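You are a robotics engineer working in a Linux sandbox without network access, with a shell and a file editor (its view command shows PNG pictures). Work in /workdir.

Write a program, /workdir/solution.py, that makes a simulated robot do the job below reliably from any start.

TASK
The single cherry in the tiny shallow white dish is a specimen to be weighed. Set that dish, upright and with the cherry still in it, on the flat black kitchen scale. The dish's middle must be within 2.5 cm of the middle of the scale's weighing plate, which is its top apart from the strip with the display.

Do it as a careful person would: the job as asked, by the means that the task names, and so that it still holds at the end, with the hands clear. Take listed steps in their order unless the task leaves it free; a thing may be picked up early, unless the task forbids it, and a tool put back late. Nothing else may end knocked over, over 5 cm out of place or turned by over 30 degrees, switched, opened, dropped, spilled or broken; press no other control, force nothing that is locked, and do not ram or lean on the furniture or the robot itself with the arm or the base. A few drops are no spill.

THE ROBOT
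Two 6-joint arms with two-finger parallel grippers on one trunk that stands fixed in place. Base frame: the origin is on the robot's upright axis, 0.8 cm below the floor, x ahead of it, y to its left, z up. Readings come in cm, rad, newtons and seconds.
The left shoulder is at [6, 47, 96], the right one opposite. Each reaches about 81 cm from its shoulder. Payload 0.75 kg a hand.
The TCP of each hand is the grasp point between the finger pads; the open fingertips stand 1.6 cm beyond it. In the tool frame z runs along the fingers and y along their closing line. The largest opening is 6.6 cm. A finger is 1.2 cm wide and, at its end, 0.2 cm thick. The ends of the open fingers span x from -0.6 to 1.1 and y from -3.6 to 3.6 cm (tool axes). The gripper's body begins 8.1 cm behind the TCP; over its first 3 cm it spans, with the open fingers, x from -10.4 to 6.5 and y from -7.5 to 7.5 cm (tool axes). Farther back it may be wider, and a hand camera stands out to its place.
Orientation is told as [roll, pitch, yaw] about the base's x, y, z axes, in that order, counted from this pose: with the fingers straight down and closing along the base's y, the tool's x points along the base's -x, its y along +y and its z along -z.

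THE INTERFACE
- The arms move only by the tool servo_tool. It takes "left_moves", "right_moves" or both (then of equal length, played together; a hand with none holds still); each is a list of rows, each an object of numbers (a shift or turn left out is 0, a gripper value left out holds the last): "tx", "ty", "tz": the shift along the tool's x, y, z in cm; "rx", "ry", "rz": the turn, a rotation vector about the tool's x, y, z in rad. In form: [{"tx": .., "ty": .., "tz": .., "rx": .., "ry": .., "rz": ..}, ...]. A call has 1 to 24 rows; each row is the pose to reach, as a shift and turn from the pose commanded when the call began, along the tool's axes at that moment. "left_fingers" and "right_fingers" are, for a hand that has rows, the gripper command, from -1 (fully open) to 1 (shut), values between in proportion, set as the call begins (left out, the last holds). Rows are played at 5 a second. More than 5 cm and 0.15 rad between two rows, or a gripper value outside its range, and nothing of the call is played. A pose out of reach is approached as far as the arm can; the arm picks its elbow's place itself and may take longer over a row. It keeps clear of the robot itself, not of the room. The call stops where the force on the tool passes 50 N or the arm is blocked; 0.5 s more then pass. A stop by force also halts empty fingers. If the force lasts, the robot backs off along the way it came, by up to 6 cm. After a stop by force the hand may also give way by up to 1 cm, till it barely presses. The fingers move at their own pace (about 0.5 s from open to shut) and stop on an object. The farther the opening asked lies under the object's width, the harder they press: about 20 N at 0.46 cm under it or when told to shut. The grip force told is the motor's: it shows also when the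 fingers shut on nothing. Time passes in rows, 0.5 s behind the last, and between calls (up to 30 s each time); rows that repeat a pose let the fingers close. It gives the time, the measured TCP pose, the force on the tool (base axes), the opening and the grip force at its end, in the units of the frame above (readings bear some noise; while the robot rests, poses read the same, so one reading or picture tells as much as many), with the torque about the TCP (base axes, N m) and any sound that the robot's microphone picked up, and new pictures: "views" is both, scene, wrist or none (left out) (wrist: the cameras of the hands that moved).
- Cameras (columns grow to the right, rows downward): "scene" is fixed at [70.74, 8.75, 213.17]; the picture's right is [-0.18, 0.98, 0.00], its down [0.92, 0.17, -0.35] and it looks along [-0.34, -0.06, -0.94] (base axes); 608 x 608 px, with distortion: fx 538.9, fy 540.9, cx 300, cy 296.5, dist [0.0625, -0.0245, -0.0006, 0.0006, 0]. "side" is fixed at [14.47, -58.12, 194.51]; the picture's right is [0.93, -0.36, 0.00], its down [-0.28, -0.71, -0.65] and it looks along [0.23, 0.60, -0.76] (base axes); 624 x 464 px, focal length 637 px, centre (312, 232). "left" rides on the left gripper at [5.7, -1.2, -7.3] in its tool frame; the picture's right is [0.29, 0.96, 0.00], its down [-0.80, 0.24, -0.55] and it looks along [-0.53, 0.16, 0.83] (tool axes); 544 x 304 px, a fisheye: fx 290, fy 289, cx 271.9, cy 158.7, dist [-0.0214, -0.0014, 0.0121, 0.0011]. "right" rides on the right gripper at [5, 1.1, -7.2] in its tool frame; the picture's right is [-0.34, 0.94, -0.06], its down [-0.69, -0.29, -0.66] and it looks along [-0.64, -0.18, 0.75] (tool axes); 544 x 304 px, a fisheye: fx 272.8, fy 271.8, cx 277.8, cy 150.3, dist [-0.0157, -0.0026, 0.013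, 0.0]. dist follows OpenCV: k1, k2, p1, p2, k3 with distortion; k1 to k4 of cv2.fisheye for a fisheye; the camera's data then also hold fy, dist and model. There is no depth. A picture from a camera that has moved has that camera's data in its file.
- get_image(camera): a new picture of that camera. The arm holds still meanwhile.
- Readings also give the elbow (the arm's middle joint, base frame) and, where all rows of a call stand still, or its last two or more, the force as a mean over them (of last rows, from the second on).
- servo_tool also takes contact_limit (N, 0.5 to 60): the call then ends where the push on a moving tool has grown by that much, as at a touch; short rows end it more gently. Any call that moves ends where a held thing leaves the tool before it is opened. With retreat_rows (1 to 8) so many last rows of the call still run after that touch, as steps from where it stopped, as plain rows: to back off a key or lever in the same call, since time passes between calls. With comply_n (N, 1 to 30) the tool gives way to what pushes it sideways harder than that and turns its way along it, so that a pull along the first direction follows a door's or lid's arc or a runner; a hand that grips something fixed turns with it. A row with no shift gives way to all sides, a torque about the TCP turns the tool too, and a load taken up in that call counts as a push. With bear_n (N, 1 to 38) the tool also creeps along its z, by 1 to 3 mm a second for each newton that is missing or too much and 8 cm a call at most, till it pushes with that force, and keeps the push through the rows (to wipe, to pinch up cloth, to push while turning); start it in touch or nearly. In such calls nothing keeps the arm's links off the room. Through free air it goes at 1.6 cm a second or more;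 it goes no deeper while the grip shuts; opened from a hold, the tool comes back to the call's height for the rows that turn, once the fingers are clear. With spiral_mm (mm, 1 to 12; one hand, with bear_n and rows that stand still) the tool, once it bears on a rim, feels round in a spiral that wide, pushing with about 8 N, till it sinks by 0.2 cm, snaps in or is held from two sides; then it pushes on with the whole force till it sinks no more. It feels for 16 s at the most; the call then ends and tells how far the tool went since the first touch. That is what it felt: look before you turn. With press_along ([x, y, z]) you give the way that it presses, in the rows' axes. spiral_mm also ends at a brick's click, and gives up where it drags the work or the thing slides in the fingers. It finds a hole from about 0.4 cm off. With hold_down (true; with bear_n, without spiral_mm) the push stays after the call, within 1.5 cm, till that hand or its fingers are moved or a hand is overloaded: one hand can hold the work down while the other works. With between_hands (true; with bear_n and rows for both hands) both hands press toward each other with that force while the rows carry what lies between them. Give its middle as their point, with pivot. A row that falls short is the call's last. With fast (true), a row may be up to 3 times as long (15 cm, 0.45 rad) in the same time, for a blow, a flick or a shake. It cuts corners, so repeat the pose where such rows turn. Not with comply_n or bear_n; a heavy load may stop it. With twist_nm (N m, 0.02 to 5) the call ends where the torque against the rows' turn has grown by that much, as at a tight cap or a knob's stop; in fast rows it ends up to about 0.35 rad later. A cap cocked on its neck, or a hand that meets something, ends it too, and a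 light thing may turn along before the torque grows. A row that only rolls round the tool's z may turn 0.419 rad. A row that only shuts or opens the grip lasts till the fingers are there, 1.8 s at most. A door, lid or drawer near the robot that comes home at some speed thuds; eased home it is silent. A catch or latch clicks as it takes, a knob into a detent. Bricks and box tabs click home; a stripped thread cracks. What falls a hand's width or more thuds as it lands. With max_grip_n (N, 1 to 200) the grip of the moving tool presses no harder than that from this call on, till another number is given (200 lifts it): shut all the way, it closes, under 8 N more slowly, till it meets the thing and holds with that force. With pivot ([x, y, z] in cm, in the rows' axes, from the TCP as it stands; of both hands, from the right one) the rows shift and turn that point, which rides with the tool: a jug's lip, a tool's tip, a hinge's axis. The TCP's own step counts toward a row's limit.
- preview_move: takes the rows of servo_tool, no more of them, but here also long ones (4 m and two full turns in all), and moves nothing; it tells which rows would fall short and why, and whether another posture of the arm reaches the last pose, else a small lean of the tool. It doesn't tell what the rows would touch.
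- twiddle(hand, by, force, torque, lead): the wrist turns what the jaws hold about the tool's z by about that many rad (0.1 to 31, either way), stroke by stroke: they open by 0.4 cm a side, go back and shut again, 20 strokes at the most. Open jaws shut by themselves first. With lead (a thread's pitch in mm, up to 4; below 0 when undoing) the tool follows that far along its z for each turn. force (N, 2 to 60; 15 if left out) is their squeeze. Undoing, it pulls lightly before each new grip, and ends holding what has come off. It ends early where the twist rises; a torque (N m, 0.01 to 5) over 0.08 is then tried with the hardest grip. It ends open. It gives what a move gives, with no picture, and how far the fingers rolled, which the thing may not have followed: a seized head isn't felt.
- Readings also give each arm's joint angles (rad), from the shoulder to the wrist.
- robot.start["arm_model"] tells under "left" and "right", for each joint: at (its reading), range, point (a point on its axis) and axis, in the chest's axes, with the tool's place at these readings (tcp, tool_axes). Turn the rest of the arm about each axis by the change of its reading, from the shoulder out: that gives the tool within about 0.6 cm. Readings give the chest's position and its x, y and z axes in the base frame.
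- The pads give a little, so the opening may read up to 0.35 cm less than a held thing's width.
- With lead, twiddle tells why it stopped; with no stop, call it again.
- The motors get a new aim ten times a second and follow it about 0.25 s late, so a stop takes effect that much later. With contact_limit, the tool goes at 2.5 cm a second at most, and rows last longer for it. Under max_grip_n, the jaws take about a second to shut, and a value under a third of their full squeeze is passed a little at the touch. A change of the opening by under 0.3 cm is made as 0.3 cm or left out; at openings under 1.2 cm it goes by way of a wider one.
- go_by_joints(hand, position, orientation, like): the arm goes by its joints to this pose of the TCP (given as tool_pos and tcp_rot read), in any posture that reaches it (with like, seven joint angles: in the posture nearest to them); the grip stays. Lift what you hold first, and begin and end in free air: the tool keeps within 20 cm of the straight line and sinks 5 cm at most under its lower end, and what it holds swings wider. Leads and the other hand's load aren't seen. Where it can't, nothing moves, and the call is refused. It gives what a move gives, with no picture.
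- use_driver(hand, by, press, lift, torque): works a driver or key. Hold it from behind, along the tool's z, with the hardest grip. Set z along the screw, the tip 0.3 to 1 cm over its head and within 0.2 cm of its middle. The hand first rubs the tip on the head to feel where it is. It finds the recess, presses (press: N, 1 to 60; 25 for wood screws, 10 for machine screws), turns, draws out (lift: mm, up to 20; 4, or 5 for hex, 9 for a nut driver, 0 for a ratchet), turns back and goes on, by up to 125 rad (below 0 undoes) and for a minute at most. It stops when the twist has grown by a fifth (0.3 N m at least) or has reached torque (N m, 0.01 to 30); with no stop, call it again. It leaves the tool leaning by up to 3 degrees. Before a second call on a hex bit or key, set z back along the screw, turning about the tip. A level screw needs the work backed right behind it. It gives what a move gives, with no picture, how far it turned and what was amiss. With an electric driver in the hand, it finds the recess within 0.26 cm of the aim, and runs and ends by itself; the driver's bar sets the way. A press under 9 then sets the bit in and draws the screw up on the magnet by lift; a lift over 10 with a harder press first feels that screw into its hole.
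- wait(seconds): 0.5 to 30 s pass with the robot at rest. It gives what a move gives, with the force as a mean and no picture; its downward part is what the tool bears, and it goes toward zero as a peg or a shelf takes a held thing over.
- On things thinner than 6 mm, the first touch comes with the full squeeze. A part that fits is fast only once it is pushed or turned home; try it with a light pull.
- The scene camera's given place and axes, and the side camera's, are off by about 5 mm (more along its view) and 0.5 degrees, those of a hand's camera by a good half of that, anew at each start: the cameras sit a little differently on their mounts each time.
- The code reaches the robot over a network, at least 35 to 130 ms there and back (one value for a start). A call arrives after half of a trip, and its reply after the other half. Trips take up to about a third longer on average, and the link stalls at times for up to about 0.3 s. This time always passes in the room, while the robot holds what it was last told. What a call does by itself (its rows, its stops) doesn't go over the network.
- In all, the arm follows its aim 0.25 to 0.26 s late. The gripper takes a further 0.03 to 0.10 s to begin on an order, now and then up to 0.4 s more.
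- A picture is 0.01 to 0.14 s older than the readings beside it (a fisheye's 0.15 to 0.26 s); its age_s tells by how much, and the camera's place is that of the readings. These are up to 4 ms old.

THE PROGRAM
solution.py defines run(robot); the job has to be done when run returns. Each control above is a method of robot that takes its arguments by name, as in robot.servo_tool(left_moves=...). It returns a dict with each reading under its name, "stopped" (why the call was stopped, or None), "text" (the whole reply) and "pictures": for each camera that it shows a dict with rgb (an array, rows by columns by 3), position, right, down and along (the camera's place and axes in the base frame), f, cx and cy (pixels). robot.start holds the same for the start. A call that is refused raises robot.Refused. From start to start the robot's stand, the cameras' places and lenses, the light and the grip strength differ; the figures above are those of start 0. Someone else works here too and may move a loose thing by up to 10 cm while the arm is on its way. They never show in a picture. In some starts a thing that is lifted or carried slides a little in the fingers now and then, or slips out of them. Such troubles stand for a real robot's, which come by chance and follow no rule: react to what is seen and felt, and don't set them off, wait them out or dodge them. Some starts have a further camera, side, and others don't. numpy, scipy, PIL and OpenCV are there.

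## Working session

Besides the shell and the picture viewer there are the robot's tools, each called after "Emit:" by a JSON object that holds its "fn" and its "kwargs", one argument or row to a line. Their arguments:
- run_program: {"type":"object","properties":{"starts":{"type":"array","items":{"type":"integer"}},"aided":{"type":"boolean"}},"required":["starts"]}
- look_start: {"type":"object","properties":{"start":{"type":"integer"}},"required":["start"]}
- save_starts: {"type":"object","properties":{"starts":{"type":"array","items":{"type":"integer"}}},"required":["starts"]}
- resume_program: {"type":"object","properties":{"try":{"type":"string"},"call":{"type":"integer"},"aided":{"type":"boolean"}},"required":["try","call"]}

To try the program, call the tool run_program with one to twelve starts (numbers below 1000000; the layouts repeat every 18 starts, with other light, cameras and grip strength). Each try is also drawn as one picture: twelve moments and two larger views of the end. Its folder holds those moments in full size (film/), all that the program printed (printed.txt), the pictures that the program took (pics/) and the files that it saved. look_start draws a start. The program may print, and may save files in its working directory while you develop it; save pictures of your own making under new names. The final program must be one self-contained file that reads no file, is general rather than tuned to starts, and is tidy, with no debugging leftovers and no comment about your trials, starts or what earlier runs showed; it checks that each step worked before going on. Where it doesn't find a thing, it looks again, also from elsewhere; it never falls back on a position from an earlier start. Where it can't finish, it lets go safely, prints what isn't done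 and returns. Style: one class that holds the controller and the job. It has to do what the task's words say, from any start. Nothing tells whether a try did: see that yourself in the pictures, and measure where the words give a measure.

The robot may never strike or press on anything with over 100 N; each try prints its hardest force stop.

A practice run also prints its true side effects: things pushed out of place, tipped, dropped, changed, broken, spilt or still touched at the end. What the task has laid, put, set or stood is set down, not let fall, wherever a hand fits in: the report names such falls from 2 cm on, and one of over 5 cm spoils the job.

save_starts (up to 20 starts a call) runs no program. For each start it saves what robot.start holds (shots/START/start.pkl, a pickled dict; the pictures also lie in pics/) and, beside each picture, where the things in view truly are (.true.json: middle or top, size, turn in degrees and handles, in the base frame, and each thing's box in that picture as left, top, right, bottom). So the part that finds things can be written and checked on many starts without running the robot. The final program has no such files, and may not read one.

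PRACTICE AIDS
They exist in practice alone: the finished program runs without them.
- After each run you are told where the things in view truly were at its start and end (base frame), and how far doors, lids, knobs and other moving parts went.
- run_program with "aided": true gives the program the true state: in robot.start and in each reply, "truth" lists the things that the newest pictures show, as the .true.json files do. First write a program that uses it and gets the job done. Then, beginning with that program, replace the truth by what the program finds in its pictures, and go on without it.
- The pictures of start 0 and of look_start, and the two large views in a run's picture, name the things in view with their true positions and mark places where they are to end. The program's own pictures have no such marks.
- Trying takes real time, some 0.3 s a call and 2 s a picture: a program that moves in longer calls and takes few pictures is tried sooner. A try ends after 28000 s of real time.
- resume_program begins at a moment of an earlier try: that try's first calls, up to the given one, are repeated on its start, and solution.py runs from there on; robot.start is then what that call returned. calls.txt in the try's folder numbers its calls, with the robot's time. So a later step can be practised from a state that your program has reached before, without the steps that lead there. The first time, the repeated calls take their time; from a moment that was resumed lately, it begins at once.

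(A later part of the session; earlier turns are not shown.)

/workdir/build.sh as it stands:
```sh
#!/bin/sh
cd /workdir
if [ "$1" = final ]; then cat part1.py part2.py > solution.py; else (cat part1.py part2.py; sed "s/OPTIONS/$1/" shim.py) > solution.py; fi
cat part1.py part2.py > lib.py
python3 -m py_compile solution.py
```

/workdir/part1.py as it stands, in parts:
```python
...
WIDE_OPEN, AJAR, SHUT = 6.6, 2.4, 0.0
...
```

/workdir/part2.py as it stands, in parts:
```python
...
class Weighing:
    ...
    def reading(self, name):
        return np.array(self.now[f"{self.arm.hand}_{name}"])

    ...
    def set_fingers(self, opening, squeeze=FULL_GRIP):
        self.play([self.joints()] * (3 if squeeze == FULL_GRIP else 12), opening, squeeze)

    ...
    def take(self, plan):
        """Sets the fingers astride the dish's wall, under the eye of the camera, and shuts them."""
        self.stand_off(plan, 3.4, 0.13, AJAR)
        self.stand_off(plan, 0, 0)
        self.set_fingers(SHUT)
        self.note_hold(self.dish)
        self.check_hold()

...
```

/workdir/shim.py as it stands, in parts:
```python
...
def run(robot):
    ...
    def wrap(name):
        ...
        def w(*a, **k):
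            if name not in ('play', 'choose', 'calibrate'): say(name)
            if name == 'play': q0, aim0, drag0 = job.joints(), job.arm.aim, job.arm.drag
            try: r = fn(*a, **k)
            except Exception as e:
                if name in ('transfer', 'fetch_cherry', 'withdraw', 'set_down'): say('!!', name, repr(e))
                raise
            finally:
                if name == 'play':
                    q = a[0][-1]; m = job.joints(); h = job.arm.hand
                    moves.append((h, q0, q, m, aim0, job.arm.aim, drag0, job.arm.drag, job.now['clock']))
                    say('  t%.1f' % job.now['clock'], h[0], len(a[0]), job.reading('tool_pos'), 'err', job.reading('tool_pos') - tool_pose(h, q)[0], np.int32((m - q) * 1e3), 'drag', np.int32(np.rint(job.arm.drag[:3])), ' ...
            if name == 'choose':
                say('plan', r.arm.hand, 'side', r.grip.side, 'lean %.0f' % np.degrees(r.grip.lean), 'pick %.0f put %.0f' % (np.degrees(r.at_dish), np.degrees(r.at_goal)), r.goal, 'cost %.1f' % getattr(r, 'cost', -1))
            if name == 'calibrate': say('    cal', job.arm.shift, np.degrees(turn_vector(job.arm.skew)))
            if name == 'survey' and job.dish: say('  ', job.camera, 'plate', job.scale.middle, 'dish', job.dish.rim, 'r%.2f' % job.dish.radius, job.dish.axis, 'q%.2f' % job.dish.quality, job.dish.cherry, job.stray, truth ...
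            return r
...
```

```bash
cd /workdir && python3 - <<'E'
p=open('part2.py').read()
p=p.replace("        self.set_fingers(SHUT)\n","        self.set_fingers(SHUT, 5)\n")
open('part2.py','w').write(p)
s=open('shim.py').read()
s=s.replace("'o', job.reading('opening'),","'o', job.reading('opening'), 'g%.0f' % job.reading('grasp_force'),")
open('shim.py','w').write(s)
E
./build.sh
```

```text
(no output)
```

Emit:
{"fn": "run_program", "kwargs": {
  "starts": [8,14,15,6,20,28,38,40,49,34],
  "aided": true
}}

```text
start 8: the program ran to its end; ended at 56 s after 29 calls; force stops 0; side effects: none; picture: runs/013_start8/film.png
truly, at the start (base frame, cm): salt dish middle [43.2, 4.5, 108.1], turned 27.0 degrees; kitchen scale pan top [56.4, 15.9, 108.8], turned 175.0 degrees; postcard middle [41.3, -62.6, 106.9], turned -115.0 degrees; russet apple middle [51.3, -37.1, 110.4], turned 156.0 degrees; half baguette middle [55.8, -39.3, 120.9]; glass fruit bowl middle [55.8, -37.5, 112.8], turned 54.0 degrees; russet apple middle [57.6, -41.3, 110.5], turned 85.0 degrees; half baguette middle [54.1, -31.7, 121.2]; kitchen scale tare button middle [51.5, 27.5, 108.9], slid to -0.0 (shut 0.0, open 0.2); half baguette middle [56.0, -35.5, 125.9]; strawberry middle [39.6, -19.1, 110.1], turned 8.0 degrees; strawberry middle [42.0, -19.6, 108.9], turned -82.0 degrees; strawberry middle [44.4, -19.8, 109.8], turned -128.0 degrees; russet apple middle [58.3, -33.8, 110.6], turned -148.0 degrees; sideboard linen drawer middle [42.7, -62.6, 90.1], slid to 5.31 (shut 0.0, open 32.1); strawberry middle [39.9, -16.4, 109.0], turned 9.0 degrees
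truly, at the end (base frame, cm): salt dish middle [56.5, 15.7, 110.0], turned 35.0 degrees; kitchen scale pan top [56.4, 15.9, 108.8], turned 175.0 degrees; postcard middle [41.3, -62.6, 106.9], turned -115.0 degrees; russet apple middle [51.3, -37.1, 110.4], turned 156.0 degrees; half baguette middle [55.8, -39.3, 120.9]; half baguette middle [54.1, -31.7, 121.2]; glass fruit bowl middle [55.8, -37.5, 112.8], turned 54.0 degrees; half baguette middle [56.0, -35.5, 125.9]; kitchen scale tare button middle [51.5, 27.5, 108.9], slid to -0.0 (shut 0.0, open 0.2); russet apple middle [57.6, -41.3, 110.5], turned 85.0 degrees; strawberry middle [39.6, -19.1, 110.1], turned 8.0 degrees; strawberry middle [42.0, -19.6, 108.9], turned -82.0 degrees; strawberry middle [44.4, -19.8, 109.8], turned -128.0 degrees; meringue middle [41.1, -75.9, 109.0], turned 47.0 degrees; russet apple middle [58.3, -33.8, 110.6], turned -148.0 degrees; strawberry middle [39.9, -16.4, 109.0], turned 9.0 degrees
truly, parts that move: kitchen scale tare button slides from 0 (shut) to 2 (open) mm: -0 at the start, -0 to -0 on the way, -0 at the end; sideboard linen drawer slides from 0 (shut) to 321 (open) mm: 53.1 at the start, 53.1 to 53.1 on the way, 53.1 at the end
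Done: the dish is 0.1 cm from the middle of the plate, with its cherry.

start 14: the program ran to its end; ended at 61 s after 32 calls; force stops 0; side effects: none; picture: runs/013_start14/film.png
truly, at the start (base frame, cm): salt dish middle [43.6, -3.3, 107.9], turned 28.0 degrees; kitchen scale pan top [56.7, 8.1, 108.6], turned 176.0 degrees; russet apple middle [52.0, -44.7, 110.2], turned 156.0 degrees; strawberry middle [40.2, -26.9, 109.9], turned 8.0 degrees; strawberry middle [42.6, -27.4, 108.7], turned -82.0 degrees; strawberry middle [45.0, -27.6, 109.7], turned -128.0 degrees; half baguette middle [54.7, -39.3, 121.0]; strawberry middle [40.4, -24.2, 108.9], turned 9.0 degrees; glass fruit bowl middle [56.5, -45.1, 112.7], turned 55.0 degrees; half baguette middle [56.5, -46.9, 120.7]; dessert bowl middle [43.0, -24.8, 109.9], turned 118.0 degrees; strawberry middle [43.2, -24.8, 109.5], turned 97.0 degrees; postcard middle [42.2, -70.3, 106.8], turned -114.0 degrees; strawberry middle [45.6, -25.3, 108.7], turned -81.0 degrees; half baguette middle [56.7, -43.1, 125.7]; russet apple middle [58.3, -49.0, 110.3], turned 84.0 degrees
truly, at the end (base frame, cm): salt dish middle [56.7, 8.2, 109.9], turned 30.0 degrees; kitchen scale pan top [56.7, 8.1, 108.7], turned 176.0 degrees; russet apple middle [52.0, -44.7, 110.2], turned 156.0 degrees; strawberry middle [40.2, -26.9, 109.9], turned 8.0 degrees; strawberry middle [42.6, -27.4, 108.7], turned -82.0 degrees; half baguette middle [54.7, -39.3, 121.0]; half baguette middle [56.5, -46.9, 120.7]; strawberry middle [45.0, -27.6, 109.7], turned -128.0 degrees; strawberry middle [40.4, -24.2, 108.9], turned 9.0 degrees; half baguette middle [56.7, -43.1, 125.7]; dessert bowl middle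 [43.0, -24.8, 109.9], turned 118.0 degrees; strawberry middle [43.2, -24.8, 109.5], turned 97.0 degrees; glass fruit bowl middle [56.5, -45.1, 112.7], turned 55.0 degrees; postcard middle [42.2, -70.3, 106.8], turned -114.0 degrees; strawberry middle [45.6, -25.3, 108.7], turned -81.0 degrees; strawberry middle [41.0, -21.6, 110.1], turned 59.0 degrees
truly, parts that move: kitchen scale tare button slides from 0 (shut) to 2 (open) mm: -0 at the start, -0 to -0 on the way, -0 at the end; sideboard cutlery drawer slides from 0 (shut) to 321 (open) mm: 0 at the start, 0 to 0 on the way, 0 at the end
Done: the dish is 0.1 cm from the middle of the plate, with its cherry.

start 15: the program ran to its end; ended at 67 s after 37 calls; force stops 0; side effects: none; picture: runs/013_start15/film.png
truly, at the start (base frame, cm): salt dish middle [42.8, -10.4, 104.9], turned 27.0 degrees; kitchen scale pan top [55.5, 0.4, 105.5], turned 175.0 degrees; strawberry middle [38.7, -28.8, 106.8], turned 28.0 degrees; russet apple middle [50.3, -50.6, 107.0], turned 155.0 degrees; half baguette middle [53.3, -45.2, 117.4]; strawberry middle [41.1, -28.5, 105.6], turned -62.0 degrees; strawberry middle [38.1, -26.3, 105.8], turned 29.0 degrees; half baguette middle [54.6, -52.7, 117.1]; strawberry middle [43.4, -27.9, 106.5], turned -108.0 degrees; dessert bowl middle [40.6, -26.0, 106.7], turned 138.0 degrees; half baguette middle [54.8, -48.9, 121.8]; strawberry middle [40.8, -26.0, 106.4], turned 117.0 degrees; glass fruit bowl middle [54.6, -50.9, 109.4], turned 54.0 degrees; strawberry middle [37.8, -23.7, 106.9], turned 79.0 degrees; strawberry middle [43.2, -25.6, 105.6], turned -62.0 degrees; strawberry middle [40.1, -23.5, 105.7], turned 167.0 degrees
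truly, at the end (base frame, cm): salt dish middle [55.7, 0.4, 106.7], turned 65.0 degrees; kitchen scale pan top [55.5, 0.4, 105.5], turned 175.0 degrees; strawberry middle [38.7, -28.8, 106.8], turned 28.0 degrees; strawberry middle [37.8, -23.7, 106.9], turned 79.0 degrees; strawberry middle [38.1, -26.3, 105.8], turned 29.0 degrees; dessert bowl middle [40.6, -26.0, 106.7], turned 138.0 degrees; strawberry middle [40.8, -26.0, 106.4], turned 117.0 degrees; strawberry middle [41.1, -28.5, 105.6], turned -62.0 degrees; strawberry middle [40.1, -23.5, 105.7], turned 167.0 degrees; strawberry middle [43.4, -27.9, 106.5], turned -108.0 degrees; strawberry middle [42.6, -23.2, 106.4], turned 122.0 degrees; strawberry middle [43.2, -25.6, 105.6], turned -62.0 degrees; strawberry middle [52.5, -27.1, 106.4], turned -43.0 degrees; half baguette middle [53.3, -45.2, 117.4]; strawberry middle [53.5, -29.5, 105.8], turned 48.0 degrees; strawberry middle [54.7, -32.0, 106.7], turned 170.0 degrees
truly, parts that move: kitchen scale tare button slides from 0 (shut) to 2 (open) mm: -0 at the start, -0 to -0 on the way, -0 at the end; sideboard cutlery drawer slides from 0 (shut) to 309 (open) mm: 30.6 at the start, 30.6 to 30.6 on the way, 30.6 at the end
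Done: the dish is 0.1 cm from the middle of the plate, with its cherry.

start 6: the program ran to its end; ended at 116 s after 54 calls; force stops 0; side effects: none; picture: runs/013_start6/film.png
truly, at the start (base frame, cm): salt dish middle [62.7, -4.6, 96.9], turned 78.0 degrees; kitchen scale pan top [62.2, 11.0, 97.6], turned -134.0 degrees; kitchen scale tare button middle [51.3, 14.1, 97.7], slid to -0.0 (shut 0.0, open 0.2); kitchen scale middle [60.9, 12.2, 96.7], turned -134.0 degrees; postcard middle [65.0, 25.6, 95.9], turned -44.0 degrees; cherry middle [62.7, -4.6, 97.3], turned -134.0 degrees
truly, at the end (base frame, cm): salt dish middle [62.5, 11.0, 98.7], turned 85.0 degrees; kitchen scale pan top [62.2, 11.0, 97.6], turned -134.0 degrees; kitchen scale tare button middle [51.3, 14.1, 97.7], slid to -0.0 (shut 0.0, open 0.2)
truly, parts that move: kitchen scale tare button slides from 0 (shut) to 2 (open) mm: -0 at the start, -0 to -0 on the way, -0 at the end; sideboard cutlery drawer slides from 0 (shut) to 289 (open) mm: 0 at the start, 0 to 0 on the way, 0 at the end
Done: the dish is 0.3 cm from the middle of the plate, with its cherry.

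start 20: the program ran to its end; ended at 58 s after 31 calls; force stops 0; side effects: none; picture: runs/013_start20/film.png
truly, at the start (base frame, cm): salt dish middle [53.3, 2.5, 103.5], turned 78.0 degrees; kitchen scale pan top [52.8, 19.3, 104.1], turned -134.0 degrees; kitchen scale tare button middle [41.2, 22.6, 104.3], slid to -0.0 (shut 0.0, open 0.2); postcard middle [55.9, 34.9, 102.3], turned -44.0 degrees; postcard middle [62.6, 40.4, 108.1], turned -44.0 degrees; postcard middle [63.4, 41.2, 108.1], turned -44.0 degrees; postcard middle [64.3, 42.1, 108.1], turned -44.0 degrees; postcard rack middle [63.5, 41.3, 106.3], turned -134.0 degrees; kitchen scale middle [51.5, 20.6, 103.2], turned -134.0 degrees; seed booklet cover middle [70.5, 45.8, 108.8], turned to 0.0 degrees (shut 0.0, open 175.0); seed booklet middle [71.0, 45.5, 108.8], turned -134.0 degrees; receipt book cover middle [72.5, 43.9, 109.4], turned to -0.0 degrees (shut 0.0, open 175.0); receipt book middle [72.9, 43.6, 109.5], turned -134.0 degrees
truly, at the end (base frame, cm): salt dish middle [53.0, 19.2, 105.3], turned 98.0 degrees; kitchen scale pan top [52.8, 19.3, 104.1], turned -134.0 degrees; kitchen scale tare button middle [41.2, 22.6, 104.3], slid to -0.0 (shut 0.0, open 0.2); cherry middle [52.6, 20.7, 105.7], turned -105.0 degrees; kitchen scale middle [51.5, 20.6, 103.2], turned -134.0 degrees; postcard middle [55.9, 34.9, 102.3], turned -44.0 degrees; postcard middle [62.6, 40.4, 108.1], turned -44.0 degrees
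truly, parts that move: kitchen scale tare button slides from 0 (shut) to 2 (open) mm: -0 at the start, -0 to -0 on the way, -0 at the end; seed booklet cover turns from 0 (shut) to 175 (open) degrees: 0 at the start, 0 to 0 on the way, 0 at the end; receipt book cover turns from 0 (shut) to 175 (open) degrees: -0 at the start, -0 to -0 on the way, -0 at the end; sideboard cutlery drawer slides from 0 (shut) to 310 (open) mm: 0 at the start, 0 to 0 on the way, 0 at the end
Done: the dish is 0.2 cm from the middle of the plate, with its cherry.

start 28: the program ran to its end; ended at 59 s after 31 calls; force stops 0; side effects: none; picture: runs/013_start28/film.png
truly, at the start (base frame, cm): salt dish middle [54.3, 0.6, 107.8], turned 76.0 degrees; kitchen scale pan top [54.6, 17.9, 108.5], turned -136.0 degrees; kitchen scale tare button middle [42.7, 21.9, 108.6], slid to -0.0 (shut 0.0, open 0.2); postcard middle [58.5, 33.9, 106.6], turned -46.0 degrees; postcard middle [65.6, 39.2, 112.6], turned -46.0 degrees; kitchen scale middle [53.2, 19.3, 107.5], turned -136.0 degrees; postcard middle [66.5, 40.1, 112.6], turned -46.0 degrees; postcard rack middle [66.5, 40.1, 110.7], turned -136.0 degrees; postcard middle [67.4, 41.0, 112.6], turned -46.0 degrees; seed booklet cover middle [74.1, 44.5, 113.3], turned to 0.0 degrees (shut 0.0, open 175.0); seed booklet middle [74.5, 44.2, 113.3], turned -136.0 degrees
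truly, at the end (base frame, cm): salt dish middle [54.8, 18.2, 109.7], turned 109.0 degrees; kitchen scale pan top [54.6, 17.9, 108.5], turned -136.0 degrees; kitchen scale tare button middle [42.7, 21.9, 108.6], slid to -0.0 (shut 0.0, open 0.2); kitchen scale middle [53.2, 19.3, 107.5], turned -136.0 degrees; cherry middle [55.2, 17.9, 110.0], turned -108.0 degrees; postcard middle [58.5, 33.9, 106.6], turned -46.0 degrees
truly, parts that move: kitchen scale tare button slides from 0 (shut) to 2 (open) mm: -0 at the start, -0 to -0 on the way, -0 at the end; seed booklet cover turns from 0 (shut) to 175 (open) degrees: 0 at the start, 0 to 0 on the way, 0 at the end
Done: the dish is 0.3 cm from the middle of the plate, with its cherry.

start 38: the program ran to its end; ended at 57 s after 29 calls; force stops 0; side effects: none; picture: runs/013_start38/film.png
truly, at the start (base frame, cm): salt dish middle [53.3, 2.5, 103.5], turned 78.0 degrees; kitchen scale pan top [52.8, 19.3, 104.1], turned -134.0 degrees; kitchen scale tare button middle [41.2, 22.6, 104.3], slid to -0.0 (shut 0.0, open 0.2); postcard middle [55.9, 34.9, 102.3], turned -44.0 degrees; postcard middle [62.6, 40.4, 108.1], turned -44.0 degrees; postcard middle [63.4, 41.2, 108.1], turned -44.0 degrees; postcard middle [64.3, 42.1, 108.1], turned -44.0 degrees; postcard rack middle [63.5, 41.3, 106.3], turned -134.0 degrees; kitchen scale middle [51.5, 20.6, 103.2], turned -134.0 degrees; memo pencil middle [65.9, 57.9, 128.4], turned -162.0 degrees; seed booklet cover middle [70.5, 45.8, 108.8], turned to 0.0 degrees (shut 0.0, open 175.0); seed booklet middle [71.0, 45.5, 108.8], turned -134.0 degrees; receipt book cover middle [72.5, 43.9, 109.4], turned to -0.0 degrees (shut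 0.0, open 175.0); receipt book middle [72.9, 43.6, 109.5], turned -134.0 degrees
truly, at the end (base frame, cm): salt dish middle [52.9, 19.4, 105.3], turned 106.0 degrees; kitchen scale pan top [52.8, 19.3, 104.1], turned -134.0 degrees; kitchen scale tare button middle [41.2, 22.6, 104.3], slid to -0.0 (shut 0.0, open 0.2); cherry middle [52.7, 20.9, 105.7], turned -122.0 degrees; kitchen scale middle [51.5, 20.6, 103.2], turned -134.0 degrees; postcard middle [55.9, 34.9, 102.3], turned -44.0 degrees; postcard middle [62.6, 40.4, 108.1], turned -44.0 degrees
truly, parts that move: kitchen scale tare button slides from 0 (shut) to 2 (open) mm: -0 at the start, -0 to -0 on the way, -0 at the end; seed booklet cover turns from 0 (shut) to 175 (open) degrees: 0 at the start, 0 to 0 on the way, 0 at the end; receipt book cover turns from 0 (shut) to 175 (open) degrees: -0 at the start, -0 to -0 on the way, -0 at the end; sideboard cutlery drawer slides from 0 (shut) to 310 (open) mm: 0 at the start, 0 to 0 on the way, 0 at the end
Done: the dish is 0.1 cm from the middle of the plate, with its cherry.

start 40: the program ran to its end; ended at 56 s after 30 calls; force stops 0; side effects: none; picture: runs/013_start40/film.png
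truly, at the start (base frame, cm): salt dish middle [55.9, 4.5, 104.2], turned 79.0 degrees; kitchen scale pan top [55.2, 21.1, 104.9], turned -133.0 degrees; kitchen scale tare button middle [43.6, 24.3, 105.0], slid to -0.0 (shut 0.0, open 0.2); postcard middle [58.2, 36.7, 103.1], turned -43.0 degrees; postcard middle [64.7, 42.2, 108.8], turned -43.0 degrees; kitchen scale middle [53.9, 22.4, 104.0], turned -133.0 degrees; postcard middle [65.6, 43.1, 108.8], turned -43.0 degrees; postcard middle [66.4, 44.0, 108.8], turned -43.0 degrees; postcard rack middle [65.6, 43.1, 107.0], turned -133.0 degrees; seed booklet cover middle [72.6, 47.7, 109.5], turned to 0.0 degrees (shut 0.0, open 175.0); seed booklet middle [73.0, 47.4, 109.5], turned -133.0 degrees; receipt book cover middle [74.6, 45.8, 110.1], turned to -0.0 degrees (shut 0.0, open 175.0)
truly, at the end (base frame, cm): salt dish middle [55.4, 21.2, 106.1], turned 103.0 degrees; kitchen scale pan top [55.2, 21.1, 104.9], turned -133.0 degrees; kitchen scale tare button middle [43.6, 24.3, 105.0], slid to -0.0 (shut 0.0, open 0.2); kitchen scale middle [53.9, 22.4, 104.0], turned -133.0 degrees; cherry middle [56.1, 20.9, 106.4], turned -116.0 degrees; postcard middle [58.2, 36.7, 103.1], turned -43.0 degrees
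truly, parts that move: kitchen scale tare button slides from 0 (shut) to 2 (open) mm: -0 at the start, -0 to -0 on the way, -0 at the end; seed booklet cover turns from 0 (shut) to 175 (open) degrees: 0 at the start, 0 to 0 on the way, 0 at the end; receipt book cover turns from 0 (shut) to 175 (open) degrees: -0 at the start, -0 to -0 on the way, -0 at the end
Done: the dish is 0.2 cm from the middle of the plate, with its cherry.

start 49: the program ran to its end; ended at 58 s after 30 calls; force stops 0; side effects: none; picture: runs/013_start49/film.png
truly, at the start (base frame, cm): salt dish middle [55.0, -0.2, 100.3], turned 79.0 degrees; kitchen scale pan top [54.2, 16.0, 101.0], turned -133.0 degrees; kitchen scale tare button middle [42.9, 19.1, 101.1], slid to -0.0 (shut 0.0, open 0.2); kitchen scale middle [52.9, 17.3, 100.1], turned -133.0 degrees; postcard middle [57.0, 31.2, 99.2], turned -43.0 degrees; cherry middle [55.0, -0.2, 100.6], turned -133.0 degrees; postcard middle [63.4, 36.6, 104.8], turned -43.0 degrees; postcard middle [64.2, 37.5, 104.8], turned -43.0 degrees; postcard middle [65.0, 38.4, 104.8], turned -43.0 degrees; postcard rack middle [64.2, 37.5, 103.0], turned -133.0 degrees
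truly, at the end (base frame, cm): salt dish middle [54.3, 16.1, 102.1], turned 120.0 degrees; kitchen scale pan top [54.2, 16.0, 101.0], turned -133.0 degrees; kitchen scale tare button middle [42.9, 19.1, 101.1], slid to -0.0 (shut 0.0, open 0.2); kitchen scale middle [52.9, 17.3, 100.1], turned -133.0 degrees; cherry middle [54.3, 15.9, 102.4], turned -92.0 degrees; postcard middle [57.0, 31.2, 99.2], turned -43.0 degrees
truly, parts that move: kitchen scale tare button slides from 0 (shut) to 2 (open) mm: -0 at the start, -0 to -0 on the way, -0 at the end; sideboard cutlery drawer slides from 0 (shut) to 300 (open) mm: 0 at the start, 0 to 0 on the way, 0 at the end
Done: the dish is 0.0 cm from the middle of the plate, with its cherry.

start 34: the program ran to its end; ended at 55 s after 28 calls; force stops 0; side effects: none; picture: runs/013_start34/film.png
truly, at the start (base frame, cm): salt dish middle [44.8, 5.3, 108.3], turned 27.0 degrees; kitchen scale pan top [58.2, 16.8, 109.0], turned 175.0 degrees; postcard middle [42.8, -62.3, 107.1], turned -115.0 degrees; russet apple middle [52.9, -36.6, 110.6], turned 155.0 degrees; half baguette middle [57.4, -38.8, 121.2]; glass fruit bowl middle [57.4, -37.0, 113.0], turned 54.0 degrees; russet apple middle [59.3, -41.0, 110.7], turned 83.0 degrees; kitchen scale tare button middle [53.2, 28.4, 109.1], slid to -0.0 (shut 0.0, open 0.2); half baguette middle [55.7, -31.2, 121.5]; strawberry middle [39.3, -18.2, 110.3], turned -1.0 degrees; strawberry middle [41.6, -19.1, 109.1], turned -91.0 degrees; strawberry middle [44.0, -19.7, 110.0], turned -137.0 degrees; half baguette middle [57.6, -35.0, 126.2]; meringue middle [42.6, -75.7, 109.2], turned 47.0 degrees; dessert bowl middle [42.4, -16.6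, 110.2], turned 109.0 degrees; strawberry middle [42.7, -16.7, 109.9], turned 88.0 degrees
truly, at the end (base frame, cm): salt dish middle [58.2, 16.9, 110.2], turned 22.0 degrees; kitchen scale pan top [58.2, 16.8, 109.0], turned 175.0 degrees; postcard middle [42.8, -62.3, 107.1], turned -115.0 degrees; russet apple middle [52.9, -36.6, 110.6], turned 155.0 degrees; half baguette middle [57.4, -38.8, 121.2]; half baguette middle [55.7, -31.2, 121.5]; glass fruit bowl middle [57.4, -37.0, 113.0], turned 54.0 degrees; half baguette middle [57.6, -35.0, 126.2]; strawberry middle [39.3, -18.2, 110.3], turned -1.0 degrees; kitchen scale tare button middle [53.2, 28.4, 109.1], slid to -0.0 (shut 0.0, open 0.2); strawberry middle [41.6, -19.1, 109.1], turned -91.0 degrees; russet apple middle [59.3, -41.0, 110.7], turned 83.0 degrees; strawberry middle [44.0, -19.7, 110.0], turned -137.0 degrees; dessert bowl middle [42.4, -16.6, 110.2], turned 109.0 degrees; strawberry middle [42.7, -16.7, 109.9], turned 88.0 degrees; strawberry middle [40.0, -15.5, 109.2], turned -1.0 degrees
truly, parts that move: kitchen scale tare button slides from 0 (shut) to 2 (open) mm: -0 at the start, -0 to -0 on the way, -0 at the end
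Done: the dish is 0.2 cm from the middle of the plate, with its cherry.
```

```bash
cd /workdir && cat build.sh && cat part2.py
```

```text
#!/bin/sh
cd /workdir
if [ "$1" = final ]; then cat part1.py part2.py > solution.py; else (cat part1.py part2.py; sed "s/OPTIONS/$1/" shim.py) > solution.py; fi
cat part1.py part2.py > lib.py
python3 -m py_compile solution.py


# ---------------------------------------------------------------- controller and job

class Weighing:
    """Drives one arm at a time, self.arm.

    Places are kept as the surveying camera sees them. Each arm's shift and skew, which its own
    camera measures on the dish, turn its readings into that frame.
    """

    def __init__(self, robot):
        self.robot, self.now = robot, robot.start
        self.cameras = [name for name in ("scene", "side") if name in robot.start["pictures"]]
        self.camera = self.scale = self.dish = self.stray = None
        self.bowls = self.spots = self.held = None
        self.arms = []
        for hand in SHOULDERS:
            self.arm = Record(hand=hand, shift=np.zeros(3), skew=np.eye(3), drag=np.zeros(6))
            (place, axes), pic = self.pose(), robot.start["pictures"][hand]
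            self.arm.aim, self.arm.opening = self.joints(), WIDE_OPEN
            self.arm.eye = (pic["position"] - place) @ axes
            self.arm.gaze = unit(pic["along"] - 0.25 * pic["down"]) @ axes
            self.arms.append(self.arm)

    # ------------------------------------------------------------ readings

    def reading(self, name):
        return np.array(self.now[f"{self.arm.hand}_{name}"])

    def pose(self):
        axes = Rotation.from_euler("xyz", self.reading("tcp_rot")).as_matrix() @ FINGERS_DOWN
        return self.reading("tool_pos") + self.arm.shift, axes @ self.arm.skew

    def joints_for(self, place, axes, longest=LONGEST_STRETCH):
        """Joint angles for a pose; one that is out of reach is drawn in at its height."""
        place, axes = place - self.arm.shift, axes @ self.arm.skew.T
        wrist = place - HAND * axes[:, 2] - SHOULDERS[self.arm.hand]
        excess = norm(wrist[:2]) - np.sqrt(max(longest ** 2 - wrist[2] ** 2, 1))
        return arm_joints(self.arm.hand, place - max(excess, 0) * heading(bearing(wrist)), axes)

    def joints(self):
        return self.joints_for(*self.pose(), np.inf)

    def holding(self, least=0.1, most=WIDE_OPEN):
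        return self.arm.opening == SHUT and least < self.reading("opening") < most

    def picture(self, camera):
        self.now = {**self.now, **self.robot.get_image(camera=camera)}
        pic = dict(self.now["pictures"][camera])
        if camera == self.arm.hand:
            place, axes = self.pose()
            skew = axes @ self.arm.skew @ axes.T
            pic["position"] = place + skew @ (pic["position"] + self.arm.shift - place)
            pic.update({name: skew @ pic[name] for name in ("right", "down", "along")})
        return pic

    # ------------------------------------------------------------ moves

    def play(self, path, opening=None, squeeze=FULL_GRIP):
        """Plays a path of joint angles, cut into rows and calls of the allowed size."""
        arm, last = self.arm, self.joints()
        aims, fingers = [arm.aim], {}
        for joints in [*path, path[-1]]:
            arm.drag = np.clip(arm.drag + (joints - last) / 0.002, -1, 1)
            aim, last = joints + lead(joints, arm.drag), joints
            step = tool_step(arm.hand, aims[-1], aim)
            count = int(max(norm(step[:3]) / 4.5, norm(step[3:]) / 0.135)) + 1
            aims.extend(np.linspace(aims[-1], aim, count + 1)[1:])
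        if opening is not None:
            arm.opening = opening
            fingers = {f"{arm.hand}_fingers": 1 - 2 * opening / WIDE_OPEN, "max_grip_n": squeeze}
        for first in range(1, len(aims), 24):
            batch = aims[first:first + 24]
            rows = [dict(zip(ROW_KEYS, tool_step(arm.hand, arm.aim, aim).tolist()))
                    for aim in batch]
            self.now = self.robot.servo_tool(**{f"{arm.hand}_moves": rows}, **fingers)
            arm.aim = batch[-1]
            if self.now["stopped"]:
                arm.aim, arm.drag = self.joints(), np.zeros(6)
                raise RuntimeError(f"the arm was stopped ({self.now['stopped']})")

    def trim(self):
        """After a move through free air: makes up for most of what the arm fell short."""
        joints = self.joints()
        self.arm.aim = self.arm.aim + 0.7 * (joints + lead(joints, self.arm.drag) - self.arm.aim)

    def swing_to(self, joints, opening=None):
        start = self.joints()
        change = abs(joints - start).max()
        if change > 0.05 or opening is not None:
            self.play(start + np.outer(eased(int(change / 0.09) + 3), joints - start), opening)
            if abs(self.joints() - joints).max() > 0.25:
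                raise RuntimeError("the arm did not get where it should")
            self.trim()

    def fold(self, swing=None):
        self.swing_to(np.r_[self.joints()[0], FOLDED])
        if swing is not None:
            self.swing_to(np.r_[swing, FOLDED])

    def slide(self, place, axes, pace=1.2, opening=None):
        """Goes in a straight line, about pace cm a row; tells by how much the hand is off."""
        start, start_axes = self.pose()
        twist = turn_vector(axes @ start_axes.T)
        count = min(int(max(norm(place - start), 15 * norm(twist)) / pace) + 2, 21)
        path = [self.joints_for(start + part * (place - start), turn(part * twist) @ start_axes)
                for part in eased(count)]
        self.play(path, opening)
        return self.reading("tool_pos") - tool_pose(self.arm.hand, path[-1])[0]

    def reach(self, place, axes, within=0.3, **how):
        for _ in range(4):
            miss = norm(self.slide(place, axes, **how))
            if miss > 3:
                break
            self.trim()
            if miss < within:
                break
        if miss > within + 0.6:
            raise RuntimeError("the hand did not get where it should")

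    def set_fingers(self, opening, squeeze=FULL_GRIP):
        self.play([self.joints()] * (3 if squeeze == FULL_GRIP else 12), opening, squeeze)

    # ------------------------------------------------------------ looking

    def viewpoints(self):
        """Names cameras to look with, moving the arms aside and about as the search goes on."""
        yield from self.cameras
        aside = {hand: -1.2 * np.sign(shoulder[1]) for hand, shoulder in SHOULDERS.items()}
        for self.arm in self.arms:
            self.attempt(self.fold, aside[self.arm.hand])
        yield from self.cameras
        for self.arm in self.arms:
            for part in (0.7, 0.2, -0.3):
                joints = np.r_[part * aside[self.arm.hand], LOOKOUT]
                if self.attempt(self.swing_to, joints, WIDE_OPEN):
                    yield self.arm.hand
            self.attempt(self.fold, aside[self.arm.hand])

    def survey(self):
        """Looks till scale, dish and cherry are seen; tells whether at least the first two were."""
        seen = False
        for camera in self.viewpoints():
            pic, stray = self.picture(camera), None
            scale = find_scale(pic)
            if not scale and camera == self.camera and self.scale_in_place(pic) > 0.85:
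                scale = self.scale
            dish = scale and find_dish(pic, scale)
            if not dish:
                continue
            if dish.cherry is None and camera in self.cameras:
                stray = find_stray(pic, self.robot.start["pictures"][camera], scale)
            complete = dish.cherry is not None or stray is not None
            if complete or not seen:
                seen = True
                self.camera, self.scale, self.dish, self.stray = camera, scale, dish, stray
                self.bowls, self.spots = find_bowls(pic, scale), free_spots(pic, dish, scale)
            if complete:
                break
        return seen

    def scale_in_place(self, pic):
        """How well the picture shows the display or the logo where the scale was last seen."""
        return scale_matcher(pic, self.scale.middle)(self.scale).max()

    def scale_moved(self, pic):
        elsewhere = self.scale_in_place(pic) < 0.7 and find_scale(pic)
        return elsewhere and norm((elsewhere.middle - self.scale.middle)[:2]) > 1

    def offset_of(self, pic, dish):
        """How far from this place a surveying picture shows the dish; None if it doesn't."""
        seen = fit_dish(pic, dish, 3.5, 6, 0)
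        if seen.quality < 0.55:
            return None
        return at_height(pic, seen.rim, dish.rim[2])[0] - dish.rim

    def look_closely(self, guess, spread, depth, tilt):
        """The dish by the hand's camera, or None. A cut-off outline tells no distance or tilt."""
        for _ in range(2):
            pic = self.picture(self.arm.hand)
            in_view = np.mean(dish_edges(pic, guess).pixels[:, 1] > 0)
            whole = in_view > 0.8
            seen = fit_dish(pic, guess, spread, depth * whole, tilt * whole)
            if seen.quality > 0.45 * max(in_view, 0.7):
                return seen
        return None

    def note_posture(self):
        """Tells from close by whether a dish beside the scale stands level or leans on it."""
        lying = list(postures(self.dish.rim, self.dish.radius, self.scale))
        if len(lying) > 1:
            pic = self.picture(self.arm.hand)
            seen = max((fit_dish(pic, guess, 4.5, 4.5, 0.13) for guess in lying),
                       key=lambda fit: fit.quality)
            lying.sort(key=lambda guess: norm(guess.axis - seen.axis))
        self.dish.rim, self.dish.axis = lying[0].rim, lying[0].axis

    def calibrate(self, spread, tilt):
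        """Measures the hand's pose against the dish, which is level unless it lies on an edge."""
        seen, (place, axes) = self.look_closely(self.dish, spread, spread, tilt), self.pose()
        if seen is None:
            raise RuntimeError("the hand's camera does not show the dish where it was")
        level = self.dish.axis[2] > 0.99
        fix = turn(-lean_of(seen.axis) * level)
        self.arm.skew = self.arm.skew @ axes.T @ fix @ axes
        self.arm.shift = self.arm.shift + self.dish.rim - place - fix @ (seen.rim - place)
        self.dish.axis = fix @ seen.axis

    def carried(self):
        place, axes = self.pose()
        return Record(rim=place + axes @ self.held.rim, axis=axes @ self.held.axis,
                      radius=self.dish.radius)

    def note_hold(self, dish):
        place, axes = self.pose()
        self.held = Record(rim=(dish.rim - place) @ axes, axis=dish.axis @ axes)

    def check_hold(self):
        if not self.holding(most=1.2):
            raise RuntimeError("the dish is not between the fingers")
        self.note_hold(self.look_closely(self.carried(), 1.8, 1.3, 0.12) or self.carried())

    # ------------------------------------------------------------ planning

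    def clearance(self, points):
        """Distance from the table, the scale and the bowls."""
        scale = self.scale
        height = points[..., 2] - scale.middle[2]
        gaps = [height + SCALE_THICKNESS * scale.size,
                np.maximum(height, outside_scale(points, scale))]
        gaps += [np.maximum(points[..., 2] - rim[2], norm((points - rim)[..., :2]) - radius) - 1
                 for rim, radius in self.bowls]
        return np.min(gaps, 0)

    def effort(self, arm, grip, places):
        """How awkward a grip is at the dish and at further places, for a fan of headings each."""
        fan, places = steps(1.0, 0.125), np.vstack([self.dish.rim, places])
        headings = bearing(places - SHOULDERS[arm.hand])[:, None] + fan
        balls = np.vstack([HAND_BALLS, [*(arm.eye - 0.7 * arm.gaze), 1.2]])
        balls = np.vstack([balls - [0, 0, back, 0] for back in (0, 5, 10)])
        local = grip.offset + np.vstack([-HAND * arm.skew[2], balls[:, :3]]) @ grip.axes.T
        points = local @ about(UP, -headings)
        points[0] = points[0] @ turn(-lean_of(self.dish.axis))
        points += places[:, None, None]
        stretch = norm(points[..., 0, :] - arm.shift - SHOULDERS[arm.hand] + UP)
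        gap = (self.clearance(points[..., 1:, :]) - balls[:, 3]).min(-1)
        cost = (0.1 * np.maximum(stretch - 56, 0) ** 2 + 2 * np.maximum(1.5 - gap, 0) ** 2
                + 20 * np.maximum(stretch - LONGEST_STRETCH, 0) + 20 * np.maximum(0.3 - gap, 0)
                + 2 * fan ** 2 + 6 * (grip.lean - 0.5) ** 2 + 0.7 * (grip.side * arm.eye[1] < 0))
        if self.dish.cherry is not None:
            crowding = heading(headings[0] + grip.side * np.pi / 2) @ self.dish.cherry
            cost[0] += 4 * np.maximum(crowding, 0) ** 2
        return cost.min(1), headings[np.arange(len(places)), cost.argmin(1)]

    def choose(self, grips, places, detours=0.0, favoured=None):
        """The easiest arm, grip and headings that serve both the dish and the first place.

        Any further places are stops on the way there, each at the cost of its detour.
        """
        options = list(itertools.product(self.arms, grips))
        costs, headings = map(np.array, zip(*[self.effort(*option, places) for option in options]))
        onward = np.r_[0, detours + (costs[:, 2:] + costs[:, 1:2]).min(0)]
        total = costs[:, :1] + costs[:, 1:] + onward
        total -= [[2.0 * (arm is favoured)] for arm, _ in options]
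        option, goal = np.unravel_index(total.argmin(), total.shape)
        arm, grip = options[option]
        return Record(arm=arm, grip=grip, goal=places[goal], cost=total.min(),
                      at_dish=headings[option, 0], at_goal=headings[option, goal + 1])

    def plan(self, favoured=None):
        """Chooses how the dish is taken and where its rim goes: over the plate, or on the way."""
        (spots, spare), radius = self.spots, self.dish.radius
        grips = [wall_pinch(radius, side, lean) for side in (1, -1) for lean in LEANS]
        rims = np.vstack([self.scale.middle, spots]) + DISH_HEIGHT * radius * UP
        direct = self.choose(grips, rims[:1], favoured=favoured)
        if direct.cost < RELAY_COST:
            return direct
        return self.choose(grips, rims, RELAY_COST + 3 / spare, favoured)

    # ------------------------------------------------------------ the job

    def grip_pose(self, plan):
        frame = turn(lean_of(self.dish.axis)) @ about(UP, plan.at_dish)
        return self.dish.rim + frame @ plan.grip.offset, frame @ plan.grip.axes

    def face_dish(self, plan):
        """Points the hand's camera at the dish from a safe distance."""
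        if plan.cost > HIGHEST_COST:
            raise RuntimeError("no arm gets there")
        for self.arm in self.arms:
            self.fold()
        self.arm = plan.arm
        self.arm.shift, self.arm.skew = np.zeros(3), np.eye(3)
        focus = self.arm.eye + 21 * self.arm.gaze
        axes = self.grip_pose(plan)[1] @ turn(-lean_of(unit(focus + HAND * UP)))
        joints = self.joints_for(self.dish.rim - axes @ focus, axes)
        self.fold(joints[0])
        self.swing_to(joints, WIDE_OPEN)
        if self.camera in self.cameras:
            pic = self.picture(self.camera)
            offset = self.offset_of(pic, self.dish)
            if self.scale_moved(pic) or (offset is not None and norm(offset) > 0.9):
                raise RuntimeError("the dish or the scale has been moved")
        self.note_posture()
        self.calibrate(4.5, 0.13)

    def stand_off(self, plan, height, tilt, opening=None):
        """Lines the hand up with its grip, drawn back along the fingers by some height."""
        for _ in range(4):
            place, axes = self.grip_pose(plan)
            back = height * axes[:, 2] / (axes[:, 2] @ self.dish.axis)
            self.reach(place + back, axes, opening=opening)
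            self.calibrate(1 + 0.3 * height, tilt)
            miss = norm(self.pose()[0] - self.grip_pose(plan)[0] - back)
            if miss < 0.4:
                return
            if miss > 1 + height:
                break
        raise RuntimeError("the fingers did not come in line with the dish")

    def take(self, plan):
        """Sets the fingers astride the dish's wall, under the eye of the camera, and shuts them."""
        self.stand_off(plan, 3.4, 0.13, AJAR)
        self.stand_off(plan, 0, 0)
        self.set_fingers(SHUT, 5)
        self.note_hold(self.dish)
        self.check_hold()

    def bring(self, rim, plan, direction, **how):
        """Levels the held dish and brings it to a place, higher by as much as it still slants."""
        axes = about(UP, direction) @ plan.grip.axes
        slant = lean_of(axes @ self.held.axis)
        axes = turn(-unit(slant) * min(norm(slant), 0.12)) @ axes
        rim = rim + DISH_FOOT * self.dish.radius * norm((axes @ self.held.axis)[:2]) * UP
        self.reach(rim - axes @ self.held.rim, axes, **how)
        self.check_hold()

    def carry(self, plan):
        """Carries the dish, just high enough to clear the scale, to a little above its goal."""
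        height = self.scale.middle[2] + DISH_HEIGHT * self.dish.radius + 1.8
        over_home = np.r_[self.dish.rim[:2], height]
        self.bring(over_home, plan, plan.at_dish, within=0.5, pace=0.8)
        self.bring(np.r_[plan.goal[:2], height], plan, plan.at_goal, within=0.6)
        if self.camera in self.cameras:
            pic = self.picture(self.camera)
            if self.scale_moved(pic):
                self.bring(over_home, plan, plan.at_dish, within=0.6)
                raise RuntimeError("the scale has been moved")
            offset = self.offset_of(pic, self.carried())
            if offset is not None:
                self.arm.shift = self.arm.shift + offset
        self.bring(plan.goal + 0.6 * UP, plan, plan.at_goal, within=0.4, pace=0.6)

    def transfer(self):
        self.face_dish(self.plan())
        plan = self.plan(self.arm)
        if plan.arm is self.arm:
            self.take(plan)
            self.carry(plan)

    def fetch_cherry(self):
        """Picks the stray cherry up with a light grip and holds it low over the dish's middle."""
        plan = self.choose([fruit_pinch(lean) for lean in LEANS], [self.stray])
        self.face_dish(plan)
        self.stand_off(plan, 6, 0.13, 4.2)
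        cherry, frame = self.stray, about(UP, plan.at_goal)
        offset, axes = frame @ plan.grip.offset, frame @ plan.grip.axes
        for height in (8, 4, 2):
            self.reach(cherry + offset + height * axes[:, 2] / axes[2, 2], axes)
            pic = self.picture(self.arm.hand)
            cherry = fit_cherry(pic, cherry, CHERRY_RADIUS * self.scale.size)
            if cherry is None:
                raise RuntimeError("the hand's camera does not show the cherry where it was")
        self.reach(cherry + offset, axes)
        self.set_fingers(SHUT, LIGHT_GRIP)
        over_dish, dish_axes = self.grip_pose(plan)
        for pose in ((np.r_[(cherry + offset)[:2], over_dish[2] + 2], axes),
                     (over_dish + 2 * UP, dish_axes), (over_dish, dish_axes)):
            if not self.holding(1.5, 3.0):
                raise RuntimeError("the cherry is not between the fingers")
            self.reach(*pose)

    def set_down(self):
        """Lowers the hand until it stays behind its command, as its load has come to stand."""
        place, axes = self.pose()
        for depth in np.arange(0.5, 8, 0.5):
            if not self.holding() or self.slide(place - depth * UP, axes)[2] > 0.55:
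                return
        raise RuntimeError("nothing was felt under the load")

    def withdraw(self):
        """Opens the fingers a little, draws them out in their own plane and folds the arm."""
        if self.arm.opening == SHUT:
            self.set_fingers(float(np.clip(self.reading("opening") + 0.8, 1.5, WIDE_OPEN)))
        place, axes = self.pose()
        if place[2] < self.scale.middle[2] + 8:
            place = place + 4 * unit(UP - axes[2, 1] * axes[:, 1] - axes[:, 2])
            self.reach(place, axes, within=1.0, pace=0.8)
            self.reach(place - 8 * axes[:, 2] + 2 * UP, axes, within=2.0, pace=2.0)
        self.fold()

    def attempt(self, step, *arguments):
        try:
            step(*arguments)
            return True
        except (RuntimeError, self.robot.Refused) as trouble:
            print(f"Trouble in {step.__name__}: {trouble}.")
            return False

    def work(self):
        """Looks, does what is still to do and looks again; gives the outcome in words."""
        for rounds_left in reversed(range(9)):
            if not self.survey():
                return "Not done: the scale and the dish are not to be seen."
            miss = norm((self.dish.rim - self.scale.middle)[:2])
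            if not rounds_left or (miss < 1.7 and self.stray is None):
                break
            self.attempt(self.transfer if self.stray is None else self.fetch_cherry)
            self.attempt(self.set_down)
            if not self.attempt(self.withdraw):
                self.attempt(self.withdraw)
        filled = self.dish.cherry is not None
        return (f"{'Done' if filled and miss < 2.5 else 'Not done'}: the dish is {miss:.1f} cm "
                f"from the middle of the plate, {'with' if filled else 'without'} its cherry.")


def run(robot):
    print(Weighing(robot).work())
```

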